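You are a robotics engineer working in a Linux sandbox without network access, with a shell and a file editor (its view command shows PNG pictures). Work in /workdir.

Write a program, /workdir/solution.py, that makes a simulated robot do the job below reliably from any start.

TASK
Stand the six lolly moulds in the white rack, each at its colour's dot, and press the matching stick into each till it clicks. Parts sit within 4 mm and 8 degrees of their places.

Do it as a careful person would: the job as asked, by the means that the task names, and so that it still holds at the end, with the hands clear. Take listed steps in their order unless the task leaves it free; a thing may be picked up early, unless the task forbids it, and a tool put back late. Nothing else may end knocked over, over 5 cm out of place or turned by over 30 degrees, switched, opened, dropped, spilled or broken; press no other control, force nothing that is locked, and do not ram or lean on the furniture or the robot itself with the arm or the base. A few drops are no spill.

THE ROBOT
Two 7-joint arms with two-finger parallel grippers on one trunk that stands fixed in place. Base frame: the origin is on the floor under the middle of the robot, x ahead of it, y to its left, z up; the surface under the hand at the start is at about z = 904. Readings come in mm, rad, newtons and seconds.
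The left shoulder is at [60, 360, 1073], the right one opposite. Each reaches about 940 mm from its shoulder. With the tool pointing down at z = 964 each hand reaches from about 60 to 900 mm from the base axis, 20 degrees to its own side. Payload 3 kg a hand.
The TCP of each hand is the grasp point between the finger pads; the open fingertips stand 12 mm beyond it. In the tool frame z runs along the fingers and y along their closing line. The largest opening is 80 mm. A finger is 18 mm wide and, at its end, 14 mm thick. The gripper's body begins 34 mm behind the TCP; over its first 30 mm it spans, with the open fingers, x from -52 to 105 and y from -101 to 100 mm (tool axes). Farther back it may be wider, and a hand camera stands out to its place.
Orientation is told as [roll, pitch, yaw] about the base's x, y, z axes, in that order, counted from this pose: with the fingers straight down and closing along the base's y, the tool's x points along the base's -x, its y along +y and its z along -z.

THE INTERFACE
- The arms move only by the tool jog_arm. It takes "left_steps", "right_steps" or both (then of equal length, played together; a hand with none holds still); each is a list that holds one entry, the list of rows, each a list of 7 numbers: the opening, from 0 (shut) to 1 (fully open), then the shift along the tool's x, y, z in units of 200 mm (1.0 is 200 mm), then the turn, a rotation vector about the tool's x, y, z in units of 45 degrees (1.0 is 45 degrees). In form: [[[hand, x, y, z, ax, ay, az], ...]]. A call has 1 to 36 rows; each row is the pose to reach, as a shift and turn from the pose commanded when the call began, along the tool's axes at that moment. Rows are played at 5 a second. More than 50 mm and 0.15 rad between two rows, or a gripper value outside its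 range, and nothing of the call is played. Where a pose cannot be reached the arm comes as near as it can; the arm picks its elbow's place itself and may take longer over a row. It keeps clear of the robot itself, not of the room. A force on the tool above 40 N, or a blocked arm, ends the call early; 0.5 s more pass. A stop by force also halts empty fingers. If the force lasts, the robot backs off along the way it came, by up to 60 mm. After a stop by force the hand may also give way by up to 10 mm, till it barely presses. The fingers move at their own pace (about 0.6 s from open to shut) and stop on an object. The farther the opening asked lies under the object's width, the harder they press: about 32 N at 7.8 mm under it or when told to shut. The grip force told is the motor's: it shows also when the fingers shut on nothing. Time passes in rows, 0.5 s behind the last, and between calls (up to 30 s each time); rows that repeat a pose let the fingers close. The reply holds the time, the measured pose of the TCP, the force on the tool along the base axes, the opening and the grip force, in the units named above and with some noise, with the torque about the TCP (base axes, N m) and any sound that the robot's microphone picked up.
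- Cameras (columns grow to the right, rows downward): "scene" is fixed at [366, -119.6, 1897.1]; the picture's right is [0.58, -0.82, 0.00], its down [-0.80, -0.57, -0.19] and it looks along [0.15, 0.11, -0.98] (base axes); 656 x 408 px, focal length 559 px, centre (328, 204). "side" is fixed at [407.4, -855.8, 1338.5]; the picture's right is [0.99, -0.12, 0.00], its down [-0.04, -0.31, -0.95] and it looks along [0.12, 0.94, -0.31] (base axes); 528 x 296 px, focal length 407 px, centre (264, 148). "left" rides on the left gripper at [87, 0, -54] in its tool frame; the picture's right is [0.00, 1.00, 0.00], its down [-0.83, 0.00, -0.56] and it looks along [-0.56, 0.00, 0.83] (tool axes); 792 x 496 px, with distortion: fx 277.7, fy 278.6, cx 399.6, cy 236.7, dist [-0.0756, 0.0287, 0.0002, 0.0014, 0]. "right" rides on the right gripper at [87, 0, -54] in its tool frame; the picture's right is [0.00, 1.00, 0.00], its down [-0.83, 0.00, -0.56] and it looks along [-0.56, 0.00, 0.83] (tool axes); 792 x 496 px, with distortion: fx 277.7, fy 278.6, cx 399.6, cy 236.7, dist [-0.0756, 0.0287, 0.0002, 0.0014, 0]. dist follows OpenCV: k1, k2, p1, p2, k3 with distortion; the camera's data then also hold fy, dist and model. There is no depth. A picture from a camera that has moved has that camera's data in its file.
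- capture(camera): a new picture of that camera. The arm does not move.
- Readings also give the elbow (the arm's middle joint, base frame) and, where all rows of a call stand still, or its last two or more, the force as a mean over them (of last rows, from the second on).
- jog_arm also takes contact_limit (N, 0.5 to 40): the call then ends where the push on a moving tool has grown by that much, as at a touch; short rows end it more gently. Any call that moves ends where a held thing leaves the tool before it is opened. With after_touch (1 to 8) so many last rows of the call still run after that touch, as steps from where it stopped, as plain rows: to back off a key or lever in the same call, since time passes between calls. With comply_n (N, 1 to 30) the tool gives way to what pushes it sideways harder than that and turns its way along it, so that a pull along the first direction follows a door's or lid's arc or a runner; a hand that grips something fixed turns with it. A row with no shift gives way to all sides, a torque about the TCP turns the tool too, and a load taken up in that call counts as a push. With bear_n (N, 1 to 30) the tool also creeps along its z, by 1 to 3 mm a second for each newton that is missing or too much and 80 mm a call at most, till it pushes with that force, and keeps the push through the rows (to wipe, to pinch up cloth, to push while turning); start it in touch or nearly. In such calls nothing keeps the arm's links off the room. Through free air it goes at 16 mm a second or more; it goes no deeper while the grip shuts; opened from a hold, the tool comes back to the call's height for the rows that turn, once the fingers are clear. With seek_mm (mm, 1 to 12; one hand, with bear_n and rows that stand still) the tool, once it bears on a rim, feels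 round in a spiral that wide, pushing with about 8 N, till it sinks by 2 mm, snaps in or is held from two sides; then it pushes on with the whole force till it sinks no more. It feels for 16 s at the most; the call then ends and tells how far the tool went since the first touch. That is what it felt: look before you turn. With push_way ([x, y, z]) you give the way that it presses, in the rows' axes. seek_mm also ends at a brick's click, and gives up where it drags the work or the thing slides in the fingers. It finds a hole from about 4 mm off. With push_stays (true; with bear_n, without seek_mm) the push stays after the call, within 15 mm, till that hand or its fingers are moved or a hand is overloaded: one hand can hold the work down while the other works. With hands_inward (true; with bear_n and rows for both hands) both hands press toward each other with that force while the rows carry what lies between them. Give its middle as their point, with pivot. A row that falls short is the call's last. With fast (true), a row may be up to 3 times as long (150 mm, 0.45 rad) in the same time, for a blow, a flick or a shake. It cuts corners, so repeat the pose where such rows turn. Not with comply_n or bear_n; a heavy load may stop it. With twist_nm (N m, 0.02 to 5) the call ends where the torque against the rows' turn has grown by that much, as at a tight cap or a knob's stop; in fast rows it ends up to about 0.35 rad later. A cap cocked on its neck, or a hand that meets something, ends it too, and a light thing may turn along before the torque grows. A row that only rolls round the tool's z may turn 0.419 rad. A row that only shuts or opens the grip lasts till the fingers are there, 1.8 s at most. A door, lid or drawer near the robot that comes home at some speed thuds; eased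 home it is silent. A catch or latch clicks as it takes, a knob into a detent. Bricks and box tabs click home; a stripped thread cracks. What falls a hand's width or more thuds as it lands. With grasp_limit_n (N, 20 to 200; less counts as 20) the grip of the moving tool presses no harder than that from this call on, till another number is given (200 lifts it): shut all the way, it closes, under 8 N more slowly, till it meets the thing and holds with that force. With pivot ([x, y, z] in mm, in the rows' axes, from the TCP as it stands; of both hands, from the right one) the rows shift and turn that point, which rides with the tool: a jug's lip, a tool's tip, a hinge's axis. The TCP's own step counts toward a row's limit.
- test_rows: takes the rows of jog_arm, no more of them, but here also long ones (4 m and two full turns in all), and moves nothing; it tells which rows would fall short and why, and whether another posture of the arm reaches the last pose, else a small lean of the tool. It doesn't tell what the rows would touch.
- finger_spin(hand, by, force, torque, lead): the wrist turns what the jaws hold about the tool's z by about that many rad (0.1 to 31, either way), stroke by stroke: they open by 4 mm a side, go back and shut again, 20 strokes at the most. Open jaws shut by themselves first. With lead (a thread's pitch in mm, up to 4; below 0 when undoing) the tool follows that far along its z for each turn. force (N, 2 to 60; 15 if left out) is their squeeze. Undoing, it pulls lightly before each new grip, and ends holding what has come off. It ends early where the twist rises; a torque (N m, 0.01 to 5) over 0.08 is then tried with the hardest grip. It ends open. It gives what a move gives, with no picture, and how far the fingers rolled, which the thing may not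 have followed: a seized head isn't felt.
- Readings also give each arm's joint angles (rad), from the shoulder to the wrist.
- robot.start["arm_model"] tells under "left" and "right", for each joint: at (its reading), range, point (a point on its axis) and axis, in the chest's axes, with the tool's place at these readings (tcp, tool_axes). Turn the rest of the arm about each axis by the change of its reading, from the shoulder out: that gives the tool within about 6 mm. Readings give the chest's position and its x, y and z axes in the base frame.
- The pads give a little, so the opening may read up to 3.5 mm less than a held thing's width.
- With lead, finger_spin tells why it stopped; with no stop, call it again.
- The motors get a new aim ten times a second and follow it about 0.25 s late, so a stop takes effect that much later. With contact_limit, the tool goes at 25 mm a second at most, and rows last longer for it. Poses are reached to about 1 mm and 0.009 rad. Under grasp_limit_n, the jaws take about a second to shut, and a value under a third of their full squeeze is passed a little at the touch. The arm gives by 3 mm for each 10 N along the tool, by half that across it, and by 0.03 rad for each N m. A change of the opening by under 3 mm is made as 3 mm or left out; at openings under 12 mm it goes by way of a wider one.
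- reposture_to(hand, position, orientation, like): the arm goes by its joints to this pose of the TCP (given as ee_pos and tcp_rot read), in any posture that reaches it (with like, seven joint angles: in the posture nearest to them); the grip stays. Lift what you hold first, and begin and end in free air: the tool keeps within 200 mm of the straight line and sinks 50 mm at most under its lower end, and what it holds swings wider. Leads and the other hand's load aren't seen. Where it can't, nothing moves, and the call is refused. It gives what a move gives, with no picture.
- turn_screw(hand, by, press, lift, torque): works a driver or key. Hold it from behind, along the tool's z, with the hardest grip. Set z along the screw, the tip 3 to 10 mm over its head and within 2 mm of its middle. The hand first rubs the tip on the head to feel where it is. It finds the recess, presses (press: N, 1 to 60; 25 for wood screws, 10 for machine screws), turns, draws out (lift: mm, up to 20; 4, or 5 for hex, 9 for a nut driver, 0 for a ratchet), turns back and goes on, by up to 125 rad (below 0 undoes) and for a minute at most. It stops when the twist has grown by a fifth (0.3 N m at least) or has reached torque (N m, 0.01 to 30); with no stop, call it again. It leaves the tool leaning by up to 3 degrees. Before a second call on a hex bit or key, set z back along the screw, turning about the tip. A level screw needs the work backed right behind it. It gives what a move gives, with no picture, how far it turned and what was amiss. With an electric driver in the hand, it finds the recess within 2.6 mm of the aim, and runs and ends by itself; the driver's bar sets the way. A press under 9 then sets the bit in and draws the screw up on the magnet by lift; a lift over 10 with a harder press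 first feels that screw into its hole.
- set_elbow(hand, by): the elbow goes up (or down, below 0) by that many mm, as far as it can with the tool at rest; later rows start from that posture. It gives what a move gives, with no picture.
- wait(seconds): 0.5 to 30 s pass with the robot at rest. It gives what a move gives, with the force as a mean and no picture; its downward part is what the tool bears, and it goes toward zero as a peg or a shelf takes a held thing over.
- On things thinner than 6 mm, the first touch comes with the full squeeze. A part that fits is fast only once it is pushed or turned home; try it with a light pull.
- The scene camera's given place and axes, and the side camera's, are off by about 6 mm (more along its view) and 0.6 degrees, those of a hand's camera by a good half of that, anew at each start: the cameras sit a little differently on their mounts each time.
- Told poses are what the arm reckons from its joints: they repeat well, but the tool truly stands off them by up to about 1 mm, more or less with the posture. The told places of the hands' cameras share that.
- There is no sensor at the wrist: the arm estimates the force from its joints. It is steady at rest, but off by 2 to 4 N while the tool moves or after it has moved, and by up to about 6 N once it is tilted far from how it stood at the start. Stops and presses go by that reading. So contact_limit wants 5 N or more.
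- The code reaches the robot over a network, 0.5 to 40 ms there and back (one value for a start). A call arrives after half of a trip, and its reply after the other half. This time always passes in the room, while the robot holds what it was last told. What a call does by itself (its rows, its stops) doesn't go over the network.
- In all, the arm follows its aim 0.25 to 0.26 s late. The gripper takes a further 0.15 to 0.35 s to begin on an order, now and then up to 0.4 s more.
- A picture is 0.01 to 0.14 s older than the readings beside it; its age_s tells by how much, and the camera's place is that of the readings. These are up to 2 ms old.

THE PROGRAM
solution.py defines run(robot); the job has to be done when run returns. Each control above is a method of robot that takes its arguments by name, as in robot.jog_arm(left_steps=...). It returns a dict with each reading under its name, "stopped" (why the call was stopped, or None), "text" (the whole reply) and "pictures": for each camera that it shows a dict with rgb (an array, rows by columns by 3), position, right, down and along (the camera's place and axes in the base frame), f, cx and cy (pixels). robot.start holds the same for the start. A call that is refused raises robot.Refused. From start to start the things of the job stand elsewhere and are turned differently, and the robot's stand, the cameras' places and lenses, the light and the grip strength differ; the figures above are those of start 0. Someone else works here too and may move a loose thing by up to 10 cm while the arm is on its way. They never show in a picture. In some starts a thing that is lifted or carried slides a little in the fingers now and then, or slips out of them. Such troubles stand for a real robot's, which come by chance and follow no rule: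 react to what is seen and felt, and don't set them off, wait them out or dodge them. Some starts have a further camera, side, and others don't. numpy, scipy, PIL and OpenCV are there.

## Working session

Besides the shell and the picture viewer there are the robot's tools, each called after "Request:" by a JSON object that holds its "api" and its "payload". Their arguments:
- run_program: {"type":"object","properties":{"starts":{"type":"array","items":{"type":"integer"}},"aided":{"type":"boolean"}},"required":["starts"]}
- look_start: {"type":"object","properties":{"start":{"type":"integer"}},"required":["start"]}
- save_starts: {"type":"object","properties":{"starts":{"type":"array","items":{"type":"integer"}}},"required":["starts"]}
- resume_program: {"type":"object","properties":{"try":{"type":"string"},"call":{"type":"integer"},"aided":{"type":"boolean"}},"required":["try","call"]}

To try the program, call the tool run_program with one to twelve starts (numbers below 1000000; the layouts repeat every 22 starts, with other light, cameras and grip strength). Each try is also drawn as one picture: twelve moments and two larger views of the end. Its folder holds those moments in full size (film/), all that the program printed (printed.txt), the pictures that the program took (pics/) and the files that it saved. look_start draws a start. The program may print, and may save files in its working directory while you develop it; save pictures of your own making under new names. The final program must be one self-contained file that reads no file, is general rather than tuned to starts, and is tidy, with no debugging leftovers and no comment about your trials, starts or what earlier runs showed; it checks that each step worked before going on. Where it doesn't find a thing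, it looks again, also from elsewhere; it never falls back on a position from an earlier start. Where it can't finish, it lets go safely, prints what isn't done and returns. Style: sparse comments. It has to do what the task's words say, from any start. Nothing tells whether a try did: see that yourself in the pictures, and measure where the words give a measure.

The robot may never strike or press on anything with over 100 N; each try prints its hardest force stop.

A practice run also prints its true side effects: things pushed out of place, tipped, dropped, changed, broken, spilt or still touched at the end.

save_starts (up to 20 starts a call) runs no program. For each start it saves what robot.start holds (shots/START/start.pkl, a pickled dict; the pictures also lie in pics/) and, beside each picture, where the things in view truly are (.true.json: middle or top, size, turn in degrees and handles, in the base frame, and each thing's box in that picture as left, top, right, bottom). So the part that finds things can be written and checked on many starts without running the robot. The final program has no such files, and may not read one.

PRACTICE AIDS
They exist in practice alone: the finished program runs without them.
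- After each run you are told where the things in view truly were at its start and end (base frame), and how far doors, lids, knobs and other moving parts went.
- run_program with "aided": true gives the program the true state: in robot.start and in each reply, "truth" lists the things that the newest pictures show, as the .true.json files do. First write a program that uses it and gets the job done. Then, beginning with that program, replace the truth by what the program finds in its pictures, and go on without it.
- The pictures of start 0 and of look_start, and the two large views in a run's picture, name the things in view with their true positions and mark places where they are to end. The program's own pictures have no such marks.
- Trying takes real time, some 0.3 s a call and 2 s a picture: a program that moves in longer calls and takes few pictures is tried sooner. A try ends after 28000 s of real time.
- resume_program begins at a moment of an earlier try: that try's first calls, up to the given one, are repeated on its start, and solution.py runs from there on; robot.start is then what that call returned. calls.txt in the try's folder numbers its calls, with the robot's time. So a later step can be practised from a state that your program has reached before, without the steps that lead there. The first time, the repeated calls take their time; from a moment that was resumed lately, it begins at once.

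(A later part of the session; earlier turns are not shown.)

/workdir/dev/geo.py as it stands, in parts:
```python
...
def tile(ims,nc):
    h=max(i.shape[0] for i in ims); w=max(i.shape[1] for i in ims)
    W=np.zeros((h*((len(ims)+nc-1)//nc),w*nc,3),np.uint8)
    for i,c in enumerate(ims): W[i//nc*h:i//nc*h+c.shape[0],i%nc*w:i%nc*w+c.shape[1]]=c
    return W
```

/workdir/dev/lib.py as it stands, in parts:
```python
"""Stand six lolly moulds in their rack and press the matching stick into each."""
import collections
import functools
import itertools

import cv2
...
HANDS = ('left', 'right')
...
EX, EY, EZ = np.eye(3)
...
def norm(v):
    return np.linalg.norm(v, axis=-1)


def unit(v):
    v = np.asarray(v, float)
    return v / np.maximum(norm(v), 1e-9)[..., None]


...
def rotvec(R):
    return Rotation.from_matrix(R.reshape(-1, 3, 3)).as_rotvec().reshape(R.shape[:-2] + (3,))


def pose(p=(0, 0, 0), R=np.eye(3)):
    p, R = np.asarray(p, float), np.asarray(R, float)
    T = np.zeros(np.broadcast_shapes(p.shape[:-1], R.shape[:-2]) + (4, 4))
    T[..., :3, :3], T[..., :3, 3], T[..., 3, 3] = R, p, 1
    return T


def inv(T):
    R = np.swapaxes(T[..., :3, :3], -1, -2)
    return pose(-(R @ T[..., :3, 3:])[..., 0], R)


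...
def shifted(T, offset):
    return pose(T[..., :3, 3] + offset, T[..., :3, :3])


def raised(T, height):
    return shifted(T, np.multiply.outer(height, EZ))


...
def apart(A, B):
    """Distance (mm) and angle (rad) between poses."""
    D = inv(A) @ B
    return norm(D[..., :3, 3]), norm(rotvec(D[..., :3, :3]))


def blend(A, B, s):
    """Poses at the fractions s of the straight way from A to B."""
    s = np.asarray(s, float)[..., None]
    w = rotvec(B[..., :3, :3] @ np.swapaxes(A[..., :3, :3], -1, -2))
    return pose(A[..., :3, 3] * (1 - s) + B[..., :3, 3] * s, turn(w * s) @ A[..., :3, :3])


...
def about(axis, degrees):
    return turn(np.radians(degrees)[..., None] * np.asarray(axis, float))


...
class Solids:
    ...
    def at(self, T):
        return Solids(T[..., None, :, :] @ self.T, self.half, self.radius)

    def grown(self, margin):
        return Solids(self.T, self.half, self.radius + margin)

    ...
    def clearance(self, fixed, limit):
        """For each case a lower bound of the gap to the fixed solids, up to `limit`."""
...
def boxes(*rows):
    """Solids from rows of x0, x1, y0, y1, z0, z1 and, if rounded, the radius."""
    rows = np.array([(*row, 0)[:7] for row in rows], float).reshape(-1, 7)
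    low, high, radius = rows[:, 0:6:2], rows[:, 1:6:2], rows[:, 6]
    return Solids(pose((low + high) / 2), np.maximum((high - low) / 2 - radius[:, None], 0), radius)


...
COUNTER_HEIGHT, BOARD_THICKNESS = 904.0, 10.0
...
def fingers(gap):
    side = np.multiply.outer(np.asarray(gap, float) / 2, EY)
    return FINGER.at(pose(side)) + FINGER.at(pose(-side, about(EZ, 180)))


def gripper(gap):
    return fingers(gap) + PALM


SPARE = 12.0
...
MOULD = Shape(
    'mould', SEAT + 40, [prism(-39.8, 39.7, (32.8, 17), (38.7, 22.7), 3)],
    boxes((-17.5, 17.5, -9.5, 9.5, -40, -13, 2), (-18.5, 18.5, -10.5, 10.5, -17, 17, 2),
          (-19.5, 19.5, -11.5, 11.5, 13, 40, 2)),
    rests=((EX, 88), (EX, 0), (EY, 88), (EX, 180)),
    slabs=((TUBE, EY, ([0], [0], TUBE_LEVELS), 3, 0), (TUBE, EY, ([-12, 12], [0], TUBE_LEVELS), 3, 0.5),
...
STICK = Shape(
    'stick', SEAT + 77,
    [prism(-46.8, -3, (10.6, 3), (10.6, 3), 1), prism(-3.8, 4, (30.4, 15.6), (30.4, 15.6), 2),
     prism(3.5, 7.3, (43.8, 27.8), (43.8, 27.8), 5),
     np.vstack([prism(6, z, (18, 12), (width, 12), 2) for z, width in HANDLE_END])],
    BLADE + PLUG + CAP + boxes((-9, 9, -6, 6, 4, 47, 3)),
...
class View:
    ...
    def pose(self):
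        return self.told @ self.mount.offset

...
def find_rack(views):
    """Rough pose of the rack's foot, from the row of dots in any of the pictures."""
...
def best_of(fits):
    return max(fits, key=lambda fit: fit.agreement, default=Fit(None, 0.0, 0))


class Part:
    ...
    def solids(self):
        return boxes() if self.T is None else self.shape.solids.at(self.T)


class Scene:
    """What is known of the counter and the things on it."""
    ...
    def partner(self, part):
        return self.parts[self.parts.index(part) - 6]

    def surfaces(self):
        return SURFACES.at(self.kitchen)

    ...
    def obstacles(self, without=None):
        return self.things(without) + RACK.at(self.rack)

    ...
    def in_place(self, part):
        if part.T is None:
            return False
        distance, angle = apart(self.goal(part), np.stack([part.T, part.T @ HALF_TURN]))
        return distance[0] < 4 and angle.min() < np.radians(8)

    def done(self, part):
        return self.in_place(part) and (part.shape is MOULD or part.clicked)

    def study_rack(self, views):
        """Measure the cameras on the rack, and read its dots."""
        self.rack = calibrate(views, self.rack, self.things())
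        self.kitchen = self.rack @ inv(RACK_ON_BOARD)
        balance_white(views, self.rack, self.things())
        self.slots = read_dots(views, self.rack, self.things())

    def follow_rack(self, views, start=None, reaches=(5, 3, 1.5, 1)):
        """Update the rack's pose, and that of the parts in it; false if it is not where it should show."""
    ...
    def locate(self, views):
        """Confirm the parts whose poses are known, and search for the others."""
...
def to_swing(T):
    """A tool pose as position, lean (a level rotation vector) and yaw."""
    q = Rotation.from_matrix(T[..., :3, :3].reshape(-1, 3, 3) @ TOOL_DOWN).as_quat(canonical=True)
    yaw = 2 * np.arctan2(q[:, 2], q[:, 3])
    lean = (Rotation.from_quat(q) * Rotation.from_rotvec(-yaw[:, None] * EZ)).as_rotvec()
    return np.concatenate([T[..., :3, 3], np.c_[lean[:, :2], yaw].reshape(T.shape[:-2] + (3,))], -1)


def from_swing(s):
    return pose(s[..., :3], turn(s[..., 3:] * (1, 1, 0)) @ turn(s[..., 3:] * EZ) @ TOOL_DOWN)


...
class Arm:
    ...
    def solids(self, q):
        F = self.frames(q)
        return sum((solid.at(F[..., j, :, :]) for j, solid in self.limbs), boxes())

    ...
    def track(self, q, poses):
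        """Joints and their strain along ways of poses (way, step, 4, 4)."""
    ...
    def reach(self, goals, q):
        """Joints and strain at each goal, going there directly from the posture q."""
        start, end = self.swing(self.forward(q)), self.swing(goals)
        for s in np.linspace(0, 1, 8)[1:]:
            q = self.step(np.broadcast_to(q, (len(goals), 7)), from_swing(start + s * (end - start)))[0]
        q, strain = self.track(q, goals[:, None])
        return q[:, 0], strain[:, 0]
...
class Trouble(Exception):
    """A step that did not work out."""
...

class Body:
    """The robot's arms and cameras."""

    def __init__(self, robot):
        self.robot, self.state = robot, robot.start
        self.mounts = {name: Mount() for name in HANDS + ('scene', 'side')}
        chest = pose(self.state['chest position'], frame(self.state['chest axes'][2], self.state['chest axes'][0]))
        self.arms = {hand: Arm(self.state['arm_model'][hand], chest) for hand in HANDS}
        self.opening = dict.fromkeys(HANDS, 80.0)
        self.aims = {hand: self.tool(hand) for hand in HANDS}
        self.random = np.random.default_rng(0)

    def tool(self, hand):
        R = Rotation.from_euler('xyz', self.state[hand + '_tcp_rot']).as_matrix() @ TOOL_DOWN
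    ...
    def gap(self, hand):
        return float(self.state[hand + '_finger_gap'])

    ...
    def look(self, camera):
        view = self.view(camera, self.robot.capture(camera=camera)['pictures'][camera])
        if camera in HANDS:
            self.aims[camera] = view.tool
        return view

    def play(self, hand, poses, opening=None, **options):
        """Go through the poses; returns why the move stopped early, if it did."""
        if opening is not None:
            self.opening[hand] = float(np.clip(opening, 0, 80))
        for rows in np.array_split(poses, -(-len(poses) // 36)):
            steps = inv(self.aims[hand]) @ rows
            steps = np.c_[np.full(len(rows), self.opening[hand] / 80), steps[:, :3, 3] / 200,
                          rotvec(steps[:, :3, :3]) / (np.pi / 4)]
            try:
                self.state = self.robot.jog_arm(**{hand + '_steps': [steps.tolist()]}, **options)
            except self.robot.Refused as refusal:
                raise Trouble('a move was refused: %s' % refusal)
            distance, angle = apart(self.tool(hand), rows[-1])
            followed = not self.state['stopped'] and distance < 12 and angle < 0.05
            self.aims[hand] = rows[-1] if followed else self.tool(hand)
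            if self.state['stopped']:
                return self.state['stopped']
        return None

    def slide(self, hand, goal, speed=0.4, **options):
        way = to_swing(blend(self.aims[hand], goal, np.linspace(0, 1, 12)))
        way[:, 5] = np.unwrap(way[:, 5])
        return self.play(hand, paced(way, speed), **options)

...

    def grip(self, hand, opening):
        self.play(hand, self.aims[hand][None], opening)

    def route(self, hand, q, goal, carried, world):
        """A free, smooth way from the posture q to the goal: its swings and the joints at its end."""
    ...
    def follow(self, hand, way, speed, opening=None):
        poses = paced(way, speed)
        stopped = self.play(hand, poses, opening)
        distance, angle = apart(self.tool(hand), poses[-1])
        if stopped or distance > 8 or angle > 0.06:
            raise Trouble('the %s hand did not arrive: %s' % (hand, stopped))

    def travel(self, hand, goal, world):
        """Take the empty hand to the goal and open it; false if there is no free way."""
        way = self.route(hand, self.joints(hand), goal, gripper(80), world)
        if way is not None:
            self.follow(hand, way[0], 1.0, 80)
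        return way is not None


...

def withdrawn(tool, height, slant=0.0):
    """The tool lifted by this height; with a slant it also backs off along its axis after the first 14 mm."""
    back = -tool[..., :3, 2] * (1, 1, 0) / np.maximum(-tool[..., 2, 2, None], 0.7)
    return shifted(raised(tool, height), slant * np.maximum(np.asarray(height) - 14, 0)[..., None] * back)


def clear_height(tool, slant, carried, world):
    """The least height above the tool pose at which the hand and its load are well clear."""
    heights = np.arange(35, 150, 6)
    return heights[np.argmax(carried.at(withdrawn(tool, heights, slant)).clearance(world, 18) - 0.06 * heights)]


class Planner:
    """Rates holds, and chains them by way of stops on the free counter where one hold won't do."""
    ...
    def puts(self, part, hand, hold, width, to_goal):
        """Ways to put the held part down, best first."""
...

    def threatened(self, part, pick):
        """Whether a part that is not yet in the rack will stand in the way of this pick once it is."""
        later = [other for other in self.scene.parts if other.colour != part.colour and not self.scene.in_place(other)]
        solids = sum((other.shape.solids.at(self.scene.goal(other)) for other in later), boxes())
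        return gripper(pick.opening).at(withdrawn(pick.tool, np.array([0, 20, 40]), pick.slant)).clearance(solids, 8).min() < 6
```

```bash
cd /workdir && sed -n 1,200p runs/004_start13/printed.txt | cut -c1-230 | tail -60; sed -n 1,200p runs/004_start13/solution.py | tail -70
```

```text
snap right 2.08 None
move right [653.9 -21.3 992. ] err [ 0.7 -0.5  0. ] [ 0.002 -0.     0.   ] None [] 4.27 38.8
open [654.6, -21.8, 992.0] [-0.2, -0.7, -1.2] 36.2 0.0 None [] [([654.0, -22.0, 961.0], -90.0, 0)]
move right [ 654  -22 1060] err [-0.3 -0.2 -0.2] [0. 0. 0.] None [] 2.03 39.9
up [653.7, -22.2, 1059.8] [1.3, -1.1, -1.4] 36.2 0.1 None [] [([654.0, -22.0, 961.0], -90.0, 0)]
snap right 1.48 None
move right [ 534   86 1060] err [-0.5  0.1  0.2] [-0.002 -0.002  0.   ] None [] 3.15 41.7
snap right 1.49 None
move right [534  86 997] err [ 0.5  0.2 -0.4] [ 0.     0.002 -0.   ] None [] 4.71 45.0
move right [534  86 997] err [ 0.5  0.2 -0.3] [0. 0. 0.] None [] 6.22 46.9
grip [534.5, 86.2, 996.7] [0.6, -0.3, 0.2] 11.6 24.1 None [] [([535.0, 86.0, 965.0], -91.0, 0)]
snap right 1.55 None
move right [ 534   86 1100] err [-0.9 -0.3  0.6] [0. 0. 0.] None [] 3.0 48.2
lift [533.1, 85.7, 1100.6] [0.0, -0.4, -1.1] 11.0 23.9 None [] [([534.0, 86.0, 1046.0], -90.0, 1)]
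snap right 1.54 None
move right [ 654  -22 1090] err [-0.4 -0.3 -0.4] [0. 0. 0.] None [] 4.99 50.0
snap right 2.46 None
move right [ 654  -22 1045] err [ 1.3  2.3 19.8] [ 0.008 -0.018  0.002] None [] 5.17 51.1
in [655.3, -19.7, 1064.8] [-1.1, -0.3, 33.9] 11.3 23.6 None [] [([653.0, -20.0, 1013.0], -90.0, 3)]
snap right 1.88 None
move right [ 654  -22 1040] err [ 2.6  2.5 24.9] [ 0.002 -0.003 -0.   ] stopped in row 2 (right hand): the force on the tool passed its limit at 43 N (the readings are from after the stop); the commanded pose is now the measured o
press [656.6, -19.5, 1064.9] [0.2, -0.8, 4.8] 11.3 24.6 stopped in row 2 (right hand): the force on the tool passed its limit at 43 N (the readings are from after the stop); the commanded pose is now the measured one ['stops so fa
move right [ 654  -22 1038] err [ 3.   3.8 26.6] [ 0.011 -0.032 -0.   ] stopped in row 3 (right hand): the force on the tool passed its limit at 45 N (the readings are from after the stop); the commanded pose is now the measured o
press [657.0, -18.2, 1064.6] [0.9, -1.0, 5.1] 11.1 24.4 stopped in row 3 (right hand): the force on the tool passed its limit at 45 N (the readings are from after the stop); the commanded pose is now the measured one ['stops so fa
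move right [ 654  -22 1036] err [ 4.   2.6 28.8] [ 0.01  -0.024  0.001] stopped in row 3 (right hand): the force on the tool passed its limit at 46 N (the readings are from after the stop); the commanded pose is now the measured o
press [658.0, -19.4, 1064.8] [0.8, -1.0, 6.1] 11.3 23.7 stopped in row 3 (right hand): the force on the tool passed its limit at 46 N (the readings are from after the stop); the commanded pose is now the measured one ['stops so fa
move right [ 654  -22 1034] err [ 3.3  2.9 30.8] [ 0.005 -0.025 -0.001] stopped in row 3 (right hand): the force on the tool passed its limit at 46 N (the readings are from after the stop); the commanded pose is now the measured o
press [657.3, -19.1, 1064.8] [0.4, -1.1, 5.6] 11.4 24.1 stopped in row 3 (right hand): the force on the tool passed its limit at 46 N (the readings are from after the stop); the commanded pose is now the measured one ['stops so fa
move right [ 654  -22 1032] err [ 4.8  3.4 32.5] [ 0.007 -0.02   0.001] stopped in row 2 (right hand): the force on the tool passed its limit at 44 N (the readings are from after the stop); the commanded pose is now the measured o
press [658.8, -18.6, 1064.5] [-1.5, -1.5, 7.0] 11.6 24.3 stopped in row 2 (right hand): the force on the tool passed its limit at 44 N (the readings are from after the stop); the commanded pose is now the measured one ['stops so f
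move right [ 654  -22 1030] err [ 5.3  3.6 34.4] [ 0.007 -0.023  0.   ] stopped in row 2 (right hand): the force on the tool passed its limit at 44 N (the readings are from after the stop); the commanded pose is now the measured o
press [659.3, -18.4, 1064.4] [-1.6, -0.8, 6.5] 11.7 23.8 stopped in row 2 (right hand): the force on the tool passed its limit at 44 N (the readings are from after the stop); the commanded pose is now the measured one ['stops so f
move right [ 654  -22 1028] err [ 5.1  3.3 33.6] [ 0.005 -0.023 -0.001] stopped in row 2 (right hand): the force on the tool passed its limit at 45 N (the readings are from after the stop); the commanded pose is now the measured o
press [659.1, -18.7, 1061.6] [0.5, -2.2, 0.2] 11.6 23.9 stopped in row 2 (right hand): the force on the tool passed its limit at 45 N (the readings are from after the stop); the commanded pose is now the measured one ['stops so fa
move right [ 654  -22 1026] err [ 2.7  5.  32.7] [ 0.007 -0.016  0.003] stopped in row 2 (right hand): the force on the tool passed its limit at 40 N (the readings are from after the stop); the commanded pose is now the measured o
press [656.7, -17.0, 1058.7] [-0.2, -1.0, 3.7] 11.4 24.1 stopped in row 2 (right hand): the force on the tool passed its limit at 40 N (the readings are from after the stop); the commanded pose is now the measured one ['stops so f
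move right [ 654  -22 1024] err [ 2.1  4.8 32.2] [ 0.006 -0.022  0.002] stopped in row 2 (right hand): the force on the tool passed its limit at 44 N (the readings are from after the stop); the commanded pose is now the measured o
press [656.1, -17.2, 1056.2] [0.8, -1.4, 0.2] 11.6 24.0 stopped in row 2 (right hand): the force on the tool passed its limit at 44 N (the readings are from after the stop); the commanded pose is now the measured one ['stops so fa
move right [ 654  -22 1022] err [ 1.3  5.5 29.5] [ 0.007 -0.024  0.005] stopped in row 3 (right hand): the force on the tool passed its limit at 40 N (the readings are from after the stop); the commanded pose is now the measured o
press [655.3, -16.5, 1051.5] [-1.6, 0.6, 1.4] 11.4 24.0 stopped in row 3 (right hand): the force on the tool passed its limit at 40 N (the readings are from after the stop); the commanded pose is now the measured one ['stops so fa
move right [ 654  -22 1020] err [ 0.3  5.3 30.7] [ 0.01  -0.03   0.007] stopped in row 3 (right hand): the force on the tool passed its limit at 47 N (the readings are from after the stop); the commanded pose is now the measured o
press [654.3, -16.7, 1050.7] [-0.9, -1.3, 4.2] 11.6 24.6 stopped in row 3 (right hand): the force on the tool passed its limit at 47 N (the readings are from after the stop); the commanded pose is now the measured one ['stops so f
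move right [ 654  -22 1018] err [ 0.5  5.2 31.9] [ 0.008 -0.028  0.001] stopped in row 2 (right hand): the force on the tool passed its limit at 44 N (the readings are from after the stop); the commanded pose is now the measured o
press [654.5, -16.8, 1049.9] [-1.2, -1.1, 3.0] 11.6 23.9 stopped in row 2 (right hand): the force on the tool passed its limit at 44 N (the readings are from after the stop); the commanded pose is now the measured one ['stops so f
move right [ 654  -22 1016] err [ 0.1  5.2 32.9] [ 0.004 -0.032  0.003] stopped in row 2 (right hand): the force on the tool passed its limit at 44 N (the readings are from after the stop); the commanded pose is now the measured o
press [654.1, -16.8, 1048.9] [-1.1, -1.2, 3.5] 11.6 24.0 stopped in row 2 (right hand): the force on the tool passed its limit at 44 N (the readings are from after the stop); the commanded pose is now the measured one ['stops so f
snap right 1.9 None
move right [ 654.1  -16.8 1048.9] err [0.3 0.  0.1] [ 0.    -0.001  0.002] None [] 12.7 65.8
open [654.4, -16.8, 1049.0] [1.2, -0.9, -0.7] 27.6 0.1 None ['stops so far: 13, the hardest at 47 N'] [([666.0, -16.0, 1009.0], -87.0, 25)]
move right [ 654  -22 1080] err [-0.1 -0.1 -2. ] [ 0.007  0.005 -0.002] None [] 4.36 66.7
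up [653.9, -22.1, 1078.0] [1.4, -0.4, -1.4] 27.6 0.0 None ['stops so far: 13, the hardest at 47 N'] [([634.0, -15.0, 947.0], -90.0, 127)]
snap right 2.46 None
move right [ 430  -60 1200] err [0.4 0.7 1.2] [-0.003 -0.002 -0.002] None [] 3.85 68.9
move left [ 430  150 1230] err [ 0.3 -0.2 -0.3] [-0.     0.002  0.002] None [] 6.84 72.4
snap left 2.76 None
snap right 1.76 None
move right [ 430  -60 1200] err [-0.2  0.7  0.1] [-0.002  0.004  0.002] None [] 4.49 75.8
snap left 1.51 None
move right [ 430  -20 1180] err [ 0.3 -0.9 -0.6] [ 0.    -0.005  0.002] None [] 5.68 79.1
snap left 2.31 None
import numpy as np, pickle, time
from scipy.spatial.transform import Rotation as Rot
R0=np.diag([-1.,1,-1])
def rpy2R(r): return Rot.from_euler('xyz',r).as_matrix()@R0
def ori(yaw=0,pitch=0,roll=0): return rpy2R(np.radians([roll,pitch,yaw]))
class B:
    def __init__(s,robot):
        s.r=robot; s.last=robot.start; s.op={'left':1.,'right':1.}; s.shots=[]
    def pose(s,h): return np.array(s.last[h+'_ee_pos']), rpy2R(s.last[h+'_tcp_rot'])
    def move(s,h,p,R=None,op=None,step=40,hold=1,**kw):
        p0,R0_=s.pose(h)
        if R is None: R=R0_
        if op is not None: s.op[h]=op
        d=R0_.T@(np.array(p,float)-p0); w=Rot.from_matrix(R0_.T@R).as_rotvec()
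        n=int(max(1,np.ceil(np.linalg.norm(d)/step),np.ceil(np.linalg.norm(w)/.13)))
        rows=[[s.op[h],*(d*k/n/200),*(w*k/n/(np.pi/4))] for k in range(1,n+1)]
        rows+=[rows[-1]]*hold
        t=time.time()
        s.last=s.r.jog_arm(**{h+'_steps':[[list(map(float,r)) for r in rows]]},**kw)
        q,Q=s.pose(h)
        print('move',h,np.round(p,1),'err',np.round(q-p,1),np.round(Rot.from_matrix(Q@R.T).as_rotvec(),3),s.last['stopped'],list(s.last.get('pictures',{})),round(time.time()-t,2),s.last['time'])
        return s.last
    def snap(s,c):
        t=time.time()
        r=s.r.capture(camera=c)
        s.shots.append((c,{k:v for k,v in r.items() if k!='pictures'},dict(r['pictures'][c])))
        print('snap',c,round(time.time()-t,2),r.get('time'))
        return r
    def save(s): pickle.dump(s.shots,open('shots.pkl','wb'))
def run(robot):
    b=B(robot)
    def show(tag,name=None):
        r=b.last
        print(tag,r['right_ee_pos'],r['right_wrist_force'],r['right_finger_gap'],r['right_finger_force'],r['stopped'],[l for l in r['text'].split('\n') if not l.startswith(('left','right','chest','time'))],[ (t['centre'],t['yaw'],t['tilt']) for t in r.get('truth',[]) if t['name']==name])
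    b.move('left',[420,330,1200],ori())
    for p,o in [([560,0,1150],ori()),([600,0,1060],ori(0,0)),([700,0,1060],ori(0,25)),([640,-90,1060],ori(0,0,30)),([640,60,1080],ori(0,0,-25)),([640,0,1070],ori(-70)),([640,0,1070],ori(-70,0,20)),([640,0,1100],ori(0)),([630,-20,1070],ori(90)),([630,20,1060],ori(90,0,-25))]:
        b.move('right',p,o); b.snap('right')
    b.move('right',[763,-76,1050],ori(90),op=.5); b.snap('right')
    b.move('right',[763,-76,984],ori(90),contact_limit=8); b.snap('right')
    b.move('right',[763,-76,984],op=0,hold=4); show('grip','green lolly mould'); b.snap('right')
    b.move('right',[763,-76,1060]); show('lift','green lolly mould'); b.snap('right')
    b.move('right',[654,-22,1045]); show('above','green lolly mould'); b.snap('right')
    b.move('right',[654,-22,980],contact_limit=6); show('down','green lolly mould'); b.snap('right')
    b.move('right',b.pose('right')[0],op=.45,hold=4); show('open','green lolly mould')
    b.move('right',[654,-22,1060]); show('up','green lolly mould'); b.snap('right')
    b.move('right',[534,86,1060],op=.35); b.snap('right')
    b.move('right',[534,86,997],contact_limit=8)
    b.move('right',[534,86,997],op=0,hold=4); show('grip','green lolly stick'); b.snap('right')
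    b.move('right',[534,86,1100]); show('lift','green lolly stick'); b.snap('right')
    b.move('right',[654,-22,1090]); b.snap('right')
    b.move('right',[654,-22,1045]); show('in','green lolly stick'); b.snap('right')
    for z in range(1040,1014,-2):
        b.move('right',[654,-22,z],hold=2); show('press','green lolly stick')
        if abs(b.last['right_wrist_force'][2])>28: break
    b.snap('right')
    b.move('right',b.pose('right')[0],op=.35,hold=4); show('open','green lolly stick')
    b.move('right',[654,-22,1080]); show('up','green lolly stick'); b.snap('right')
    b.move('right',[430,-60,1200],ori(90),op=1)
    b.move('left',[430,150,1230],ori(-90,0,-55)); b.snap('left'); b.snap('right')
    b.move('right',[430,-60,1200],ori(0)); b.snap('left')
    b.move('right',[430,-20,1180],ori(-90)); b.snap('left')
    b.save()
```

```bash
cd /workdir && python3 - <<'EOF'
import re
p='src/e_motion.py'; s=open(p).read()
s=s.replace('''        self.random = np.random.default_rng(0)

    def tool''','''        self.random, self.clicked = np.random.default_rng(0), False

    def tool''')
s=s.replace('''            distance, angle = apart(self.tool(hand), rows[-1])
            followed''','''            self.clicked |= any(sound in str(self.state.get('heard')) for sound in ('click', 'snap'))
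            trace(self, hand, rows, options)  #D
            distance, angle = apart(self.tool(hand), rows[-1])
            followed''')
old=s[s.index('    def slide('):s.index('    def grip(')]
new='''    def creep(self, hand, poses, force):
        """Line up with the first pose and go on slowly, up to a touch of this force; gives the mm left to go."""
        distance, angle = apart(self.aims[hand], poses[0])
        start = blend(self.aims[hand], poses[0], np.linspace(0, 1, int(max(distance / 12, angle / 0.08)) + 2)[1:])
        self.play(hand, np.vstack([start, poses[1:]]), contact_limit=force)
        return (self.tool(hand) - poses[-1])[2, 3]

    def descend(self, hand, goal, force, slant=0.0):
        drop = self.aims[hand][2, 3] - goal[2, 3]
        return self.creep(hand, withdrawn(goal, np.linspace(drop, 0, int(abs(drop) // 7) + 2), slant), force)

    def rise(self, hand, height, slant=0.0, speed=0.3):
        way = to_swing(withdrawn(self.aims[hand], np.linspace(0, height, 30), slant))
        self.follow(hand, way, speed)

'''
s=s.replace(old,new)
old=s[s.index('    def travel('):]
s=s.replace(old,'').rstrip()+'\n\n\n'
w=open('src/f_plan.py').read()
i=w.index('def withdrawn'); j=w.index('def clear_height')
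s=s.replace('class Body:',w[i:j]+'class Body:')
w=w[:i]+w[j:]
w=w[:w.index('    def threatened')].rstrip()+'\n\n\n'
open('src/f_plan.py','w').write(w)
open(p,'w').write(s)
EOF
cat > src/g_job.py <<'EOF'
# ---------------------------------------------------------------- the job

SURVEY = np.array([(60, 148, 212, 0, 0, -1.57), (95, 90, 205, 0, 0, 0),
                   (-25, 105, 215, 0, 0, 0.95), (-190, 130, 250, 0, 0.3, 0)])
UNSEEN = boxes((-380, 260, -340, 340, 0, 150))
ROUNDS, TRIES = 14, 9
Load = collections.namedtuple('Load', 'part hand hold width')


def other(hand):
    return HANDS[hand == 'left']


def carried(load, margin=0.0):
    return gripper(load.width) + load.part.shape.solids.at(inv(load.hold)).grown(margin)


def cheapest(picks):
    return picks[0].cost if picks else np.inf


class Job:
    def __init__(self, robot):
        self.body, self.scene, self.load = Body(robot), None, None

    def planner(self, scene=None):
        return Planner(scene or self.scene, self.body.arms, self.body.random)

    def world(self, hand, without=None):
        return self.body.solids(other(hand)) + self.scene.surfaces() + self.scene.obstacles(without)

    def go(self, hand, poses, solids, world, speed=1.0, opening=None):
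        """Move to the first pose, if there is a free way and the arm can go on through the others."""
        arm = self.body.arms[hand]
        way = self.body.route(hand, self.body.joints(hand), poses[0], solids, world)
        if way is None or not np.isfinite(arm.track(way[1], poses[None])[1]).all():
            return False
        self.body.follow(hand, way[0], speed, opening)
        return True

    def park(self, hand):
        home = self.body.arms[hand].home
        if apart(self.body.tool(hand), home)[0] > 20 and not self.go(hand, home[None], gripper(80), self.world(hand), opening=80):
            raise Trouble('the %s hand has no free way back' % hand)

    # ---- looking

    def find_kitchen(self):
        body = self.body
        rack = find_rack([body.view(name, picture) for name, picture in body.state['pictures'].items()])
        crowd = boxes((420, 1000, -900, 900, 0, COUNTER_HEIGHT + 225), (620, 1000, -900, 900, COUNTER_HEIGHT + 500, 3000))
        for hand, offset in itertools.product(HANDS * 2, ((130, -330), (130, -500), (0, 0))):
            if rack is None:
                goal = shifted(body.arms[hand].home, (offset[0], offset[1] * body.arms[hand].side, 0))
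                self.go(hand, goal[None], gripper(80), crowd + body.solids(other(hand)))
                rack = find_rack([body.look(hand), body.look('scene')])
        self.scene = None if rack is None else Scene(rack)

    def look_round(self, hand, spots):
        """Pictures from above the counter, each taken as near its spot as the arm gets."""
        arm, views = self.body.arms[hand], []
        world = self.world(hand)
        if gripper(80).at(self.body.tool(hand)).clearance(UNSEEN.at(self.scene.kitchen), 9) > 8:
            world = world + UNSEEN.at(self.scene.kitchen)
        for spot in spots:
            T = self.scene.kitchen @ from_swing(spot * np.tile((1, arm.side), 3) * (1, 1, 1, arm.side, arm.side, 1) ** 0)
            goals = shifted(T, np.outer(np.arange(0, 200, 15), unit((arm.points[0] - T[:3, 3]) * (1, 1, 0))))
            joints, strain = arm.reach(goals, arm.rest)
            room = np.minimum(gripper(80).at(goals).clearance(world, 20), arm.solids(joints).clearance(world, 20))
            if any(self.go(hand, goal[None], gripper(80), world, opening=80) for goal in goals[(strain < 0.8) & (room > 8)][:2]):
                views.append(self.body.look(hand))
        return views

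    def survey(self):
        """Look at everything with both hands, and bring the scene up to date."""
        scene, first = self.scene, self.scene.slots is None
        spots = SURVEY + (not first) * self.body.random.uniform(-1, 1, SURVEY.shape) * (25, 20, 0, 0, 0, 0.2)
        self.park('right')
        views = self.look_round('left', spots)
        self.park('left')
        views.append(self.body.look('scene'))
        views += self.look_round('right', spots[::-1])
        if first:
            scene.study_rack(views)
        elif not scene.follow_rack(views):
            rack = find_rack(views)
            if rack is None or not scene.follow_rack(views, rack, (12, 8, 5, 3, 1.5, 1)):
                raise Trouble('the rack is not to be seen')
        if scene.slots is None:
            raise Trouble('the dots cannot be told apart')
        scene.locate(views)
        note(self, 'survey', scene.rack[:3, 3], [p.name for p in scene.parts if p.T is None])  #D
        keep(self, 'survey', views)  #D

    def check(self, part, view):
        """Measure the part from close by, and see that the things around it are still where they were."""
        scene = self.scene
        if not scene.follow_rack([view]):
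            raise Trouble('the rack has moved')
        for neighbour in scene.parts:
            if neighbour is not part and neighbour.T is not None:
                fit = scene.fit(neighbour, neighbour.T, [view], (2, 2, 1, 0.03, 0.03, 0.05), reaches=(4, 2))
                if fit.seen > 35 and fit.agreement < 0.12:
                    note(self, 'moved?', neighbour.name, fit.agreement, fit.seen)  #D
                    raise Trouble('the %s has moved' % neighbour.name)

    def feel(self, load, view):
        """The hold as the hand's camera shows it."""
        part, tool = load.part, view.tool
        start = tool @ inv(load.hold)

        def fit(T, spread):
            return self.scene.fit(part, T, [view], spread, tool)

        best = fit(start, (2, 0.4, 2, 0.02, 0.08, 0.02))
        note(self, '  hand %.2f %d' % best[1:], offset(inv(tool) @ start, inv(tool) @ best.T))  #D
        if best.agreement < 0.6:
            pivots = [tool @ pose(R=about(axis, angle)) @ inv(tool) for axis, angle in
                      ((EY, 0), (EY, 18), (EY, -18), (EY, 40), (EY, -40), (EZ, 15), (EZ, -15))]
            wide = best_of(fit(raised(pivot @ start, -drop), (8, 0.6, 8, 0.1, 0.3, 0.2))
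                           for pivot in pivots for drop in (0, 9, 18, 27))
            note(self, '  wide %.2f %d' % wide[1:], offset(inv(tool) @ start, inv(tool) @ wide.T))  #D
            best = wide if wide.agreement > best.agreement + 0.08 else best
        keep(self, 'hand', [view], part, best.T)  #D
        if best.agreement < 0.3:
            raise Trouble('the %s does not show in the hand' % part.name)
        return load._replace(hold=inv(best.T) @ tool)

    # ---- handling

    def take(self, part, picks):
        body, scene = self.body, self.scene
        for pick in picks[:10]:
            hand = pick.hand
            self.park(other(hand))
            height = clear_height(pick.tool, pick.slant, gripper(pick.opening), self.world(hand))
            way = withdrawn(pick.tool, np.array([height, 14, 0]), pick.slant)
            if self.go(hand, way, gripper(pick.opening) + fingers(body.gap(hand)), self.world(hand), opening=pick.opening):
                break
        else:
            raise Trouble('there is no free way to the %s' % part.name)
        note(self, 'take', part.name, hand, 'cost %.1f' % pick.cost, desc(pick.tool), pick.hold[:3, 3], 'w', pick.width, 'op %.0f' % pick.opening)  #D
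        view = body.look(hand)
        self.check(part, view)
        fit = scene.fit(part, part.T, [view], (4, 4, 0.7, 0.02, 0.02, 0.1))
        note(self, '  hover %.2f %d' % fit[1:], offset(part.T, fit.T))  #D
        keep(self, 'hover', [view], part, fit.T)  #D
        if fit.agreement < 0.35:
            raise Trouble('the %s is not where it was' % part.name)
        tool, part.T = fit.T @ inv(part.T) @ pick.tool, fit.T
        if body.descend(hand, tool, 8, pick.slant) > 4:
            raise Trouble('the fingers met something on the way to the %s' % part.name)
        if body.state['stopped']:
            body.aims[hand] = raised(body.tool(hand), 1)
        body.grip(hand, 0)
        note(self, '  gap', body.gap(hand))  #D
        if body.gap(hand) < max(1.5, pick.width - 8):
            raise Trouble('the fingers missed the %s' % part.name)
        self.load, part.T = Load(part, hand, pick.hold, pick.width), None
        body.rise(hand, clear_height(tool, pick.slant, carried(self.load, 4), self.world(hand)), pick.slant)
        self.load = self.feel(self.load, body.look(hand))

    def bring(self, to_goal):
        """Carry the load to above a place for it; gives the part's pose at that place and whether it is its goal."""
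        load, world = self.load, self.world(self.load.hand)
        for put in self.planner().puts(*load, to_goal)[:12]:
            height = clear_height(put.tool, 0, carried(load, 4), world)
            if self.go(load.hand, raised(put.tool, np.array([height, 14, 0])), carried(load, 4), world, 0.7):
                note(self, '  put', 'goal' if put.final else 'stop', 'cost %.1f' % put.cost, desc(put.tool), (put.tool @ inv(load.hold))[:3, 3])  #D
                return put.tool @ inv(load.hold), put.final
        raise Trouble('there is no free way with the %s' % load.part.name)

    def press(self, hand, seat):
        """Push down to the seat and a little beyond, until it clicks."""
        self.body.clicked = False
        for heights, force in (((24, 19, 14, 10, 7, 4, 2, 0, -2, -4), 28), ((-5, -6.5, -8, -9.5, -11), 20)):
            if not self.body.clicked:
                self.body.creep(hand, raised(seat, np.array(heights)), force)
                note(self, '  press %.1f' % (self.body.tool(hand) - seat)[2, 3], self.body.state[hand + '_wrist_force'], self.body.clicked)  #D
        return self.body.clicked

    def lower(self, place, final):
        """Lower the load into the place; false if it comes to rest too early."""
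        part, hand, hold, _ = self.load
        seat = place @ hold
        if final and part.shape is STICK:
            if self.body.descend(hand, raised(seat, 24), 8) > 3:
                return False
            part.clicked = self.press(hand, seat)
            return part.clicked or (self.body.tool(hand) - seat)[2, 3] < 9
        left = self.body.descend(hand, raised(seat, -3), 7)
        note(self, '  lowered %.1f' % (left - 3), self.body.state[hand + '_wrist_force'])  #D
        return left < (8 if final else 12)

    def let_go(self):
        body, (part, hand, hold, width) = self.body, self.load
        if body.state[hand + '_wrist_force'][2] > 6:
            body.play(hand, raised(body.tool(hand), 0.5)[None])
        body.grip(hand, width + SPARE)
        self.load = None
        body.rise(hand, clear_height(body.aims[hand], 0, gripper(width + SPARE), self.world(hand)), speed=0.5)

    def put(self, to_goal):
        body, scene, (part, hand) = self.body, self.scene, self.load[:2]
        for attempt in range(4):
            place, final = self.bring(to_goal and attempt < 3)
            view, rack, planned = body.look(hand), scene.rack, self.load.hold
            self.check(part, view)
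            self.load = self.feel(self.load, view)
            distance, angle = apart(planned, self.load.hold)
            if (distance > 5 or angle > 0.12) and attempt < 3:
                continue
            place = scene.rack @ inv(rack) @ place if final else place
            if self.lower(place, final):
                part.T = place
                return self.let_go()
            note(self, '  too early')  #D
            body.rise(hand, view.tool[2, 3] - body.aims[hand][2, 3])
        raise Trouble('the %s would not go down' % part.name)

    def ready(self, part):
        """Moulds come first; a stick's turn comes when no mould is left to try."""
        return part.shape is MOULD or (self.scene.in_place(self.scene.partner(part))
                                       and not any(p.shape is MOULD for p in self.waiting(lost=True)))

    def waiting(self, lost=False):
        return [part for part in self.scene.parts
                if not self.scene.done(part) and part.tries < TRIES and (lost or part.T is not None)]

    def advance(self, part, picks):
        """Take the part to its goal, or to the free counter if its turn has not come."""
        while picks and part.tries < TRIES:
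            part.tries += 1
            self.take(part, picks)
            self.put(self.ready(part))
            picks = self.ready(part) and not self.scene.in_place(part) and self.planner().picks(part, 2)

    def pressing(self, part):
        """The picks for a part, if it will be harder to take once the others are in the rack."""
        later = copy.deepcopy(self.scene, {id(MOULD): MOULD, id(STICK): STICK})
        twin = later.parts[self.scene.parts.index(part)]
        for p in later.parts:
            if p is not twin and (p.shape is MOULD or part.shape is STICK):
                p.T = later.goal(p)
        then = cheapest(self.planner(later).picks(twin, 2))
        picks = self.planner().picks(part, 2) if then > 7 else []
        note(self, 'pressing?', part.name, '%.1f %.1f' % (cheapest(picks), then))  #D
        return picks if cheapest(picks) + 2 < then else []

    def easiest(self):
        planner, parts = self.planner(), list(filter(self.ready, self.waiting()))
        for effort, some, most in ((0, [p for p in parts if p.T[2, 2] > 0.97], 6), (2, parts, np.inf), (12, parts, np.inf)):
            picks, part = min(((planner.picks(part, effort), part) for part in some),
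                              key=lambda option: cheapest(option[0]), default=([], None))
            if cheapest(picks) < most:
                return part, picks
        return None

    def work(self):
        for part in self.waiting():
            if part.T[2, 2] < 0.97:
                self.advance(part, self.pressing(part))
        for part, picks in iter(self.easiest, None):
            self.advance(part, picks)

    def recover(self):
        """Get the hands empty and clear of everything."""
        body = self.body
        for hand in HANDS:
            body.aims[hand] = body.tool(hand)
            if self.load and self.load.hand == hand and body.gap(hand) > 1.5:
                body.rise(hand, clear_height(body.aims[hand], 0, carried(self.load, 4), self.world(hand)))
                place, _ = self.bring(False)
                body.descend(hand, raised(place @ self.load.hold, -10), 7)
                self.let_go()
            elif apart(body.tool(hand), body.arms[hand].home)[0] > 20:
                body.grip(hand, max(body.opening[hand], body.gap(hand) + 8))
                body.rise(hand, clear_height(body.aims[hand], 0, gripper(body.opening[hand]), self.world(hand)))
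        self.load = None


def run(robot):
    job, troubled = Job(robot), False
    job.find_kitchen()
    if job.scene is None:
        return print('Not done: the rack was not found.')
    for _ in range(ROUNDS):
        try:
            if troubled:
                job.recover()
            troubled = False
            job.survey()
            if not job.waiting(lost=True):
                break
            job.work()
        except Trouble as trouble:
            troubled = True
            note(job, 'TROUBLE', trouble)  #D
            if DEBUG_STOP(job): break  #D
    for hand in HANDS:
        with contextlib.suppress(Trouble):
            job.park(hand)
    undone = [part.name for part in job.scene.parts if not job.scene.done(part)]
    print('Not done: %s.' % ', '.join(undone) if undone else 'All six moulds stand in the rack with their sticks in.')
    finish(job)  #D
EOF
python3 - <<'EOF'
p='/workdir/src/g_job.py'; s=open(p).read()
s=s.replace("spot * np.tile((1, arm.side), 3) * (1, 1, 1, arm.side, arm.side, 1) ** 0","spot * np.tile((1, arm.side), 3)")
open(p,'w').write(s)
p='/workdir/src/a_core.py'; s=open(p).read()
s=s.replace("import collections\n","import collections\nimport contextlib\nimport copy\n")
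open(p,'w').write(s)
EOF
cat > src/z_debug.py <<'EOF'


import pickle, time
np.set_printoptions(precision=1, suppress=True, linewidth=200)
LOG, KEPT, T0, TROUBLES = [], [], time.time(), []
def note(job, *a):
    line = '%d %s' % (job.body.state['time'], ' '.join(str(x) for x in a))
    LOG.append(line)
    open('log.txt', 'a').write(line + '\n')
    if a[0] in ('TROUBLE', 'moved?'): print(line[:200])
def trace(body, hand, rows, options):
    s = body.state
    body.calls = getattr(body, 'calls', 0) + 1
    open('log.txt', 'a').write('      . %.1f %s n%d %s e%s F%s g%.1f %s %s\n' % (s['time'], hand[0], len(rows), rows[-1][:3, 3].round(), (body.tool(hand) - rows[-1])[:3, 3], np.array(s[hand + '_wrist_force']), body.gap(hand), (s['stopped'] or '')[:90], s.get('heard') or ''))
def desc(T):
    s = to_swing(T); return 'tilt %.0f yaw %.0f' % (np.degrees(norm(s[3:5])), np.degrees(s[5]))
def offset(A, B):
    return np.r_[B[:3, 3] - A[:3, 3], np.degrees(rotvec(B[:3, :3] @ A[:3, :3].T))]
def keep(job, kind, views, part=None, T=None):
    sc = job.scene
    rec = dict(kind=kind, time=job.body.state['time'], part=part and sc.parts.index(part), T=T, rack=sc.rack, kitchen=sc.kitchen, slots=sc.slots,
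               parts=[p.T for p in sc.parts], load=job.load and (job.load.hand, job.load.hold, job.load.width),
               state={k: v for k, v in job.body.state.items() if k not in ('pictures', 'text', 'arm_model')},
               views=[dict(name=v.name, jpg=cv2.imencode('.png', v.rgb)[1] if False else cv2.imencode('.jpg', v.rgb[..., ::-1], [cv2.IMWRITE_JPEG_QUALITY, 97, cv2.IMWRITE_JPEG_SAMPLING_FACTOR, 0x111111])[1], gap=v.gap, told=v.told, focal=v.focal, centre=v.centre, dist=v.dist,
                           offset=v.mount.offset, white=v.mount.white, robot=(v.robot.T, v.robot.half, v.robot.radius)) for v in views])
    with open('kept.pkl', 'ab') as f: pickle.dump(rec, f)
def DEBUG_STOP(job):
    TROUBLES.append(1); return len(TROUBLES) >= MAXT
def finish(job):
    print('sim %d real %d cpu %d' % (job.body.state['time'], time.time() - T0, time.process_time()))
MAXT = 4
EOF
cat > dev/build.sh <<'EOF'
#!/bin/bash
# no argument: lib + debug solution; "final": solution without the debug lines
cd /workdir; cat src/[a-z]_*.py > dev/lib.py
if [ "$1" = final ]; then cat src/[a-y]_*.py | grep -v '#D$' > solution.py; elif [ "$1" = dev ]; then cp dev/lib.py solution.py; fi
EOF
bash dev/build.sh dev && python3 -c "import solution" && grep -n "z_swing\|travel\|slide(" -r src | head; rm -rf __pycache__; df -h /workdir | tail -1; du -sh runs
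```

```text
/dev/vda        252G  2.2G   80G   3% /
582M	runs
```

```bash
cd /workdir && python3 - <<'EOF'
p='/workdir/src/z_debug.py'; s=open(p).read()
s=s.replace("state={k: v","truth=TRUTH.copy(), state={k: v")
s=s.replace("    with open('kept.pkl', 'ab')","""    if part is not None and part.name in TRUTH:
        t = TRUTH[part.name]; open('log.txt', 'a').write('        true err %s tilt %.0f/%s\\n' % (T[:3, 3] - t['centre'], np.degrees(np.arccos(np.clip(T[2, 2], -1, 1))), t.get('tilt')))
    with open('kept.pkl', 'ab')""")
s+='''TRUTH = {}
_run = run
def run(robot):
    class Spy:
        def __getattr__(self, name): return getattr(robot, name)
        def capture(self, camera):
            r = robot.capture(camera=camera)
            for t in r.get('truth', []): TRUTH[t['name'].replace('lolly ', '')] = t
            return r
    _run(Spy())
'''
open(p,'w').write(s)
EOF
bash dev/build.sh dev
```

```text
(no output)
```

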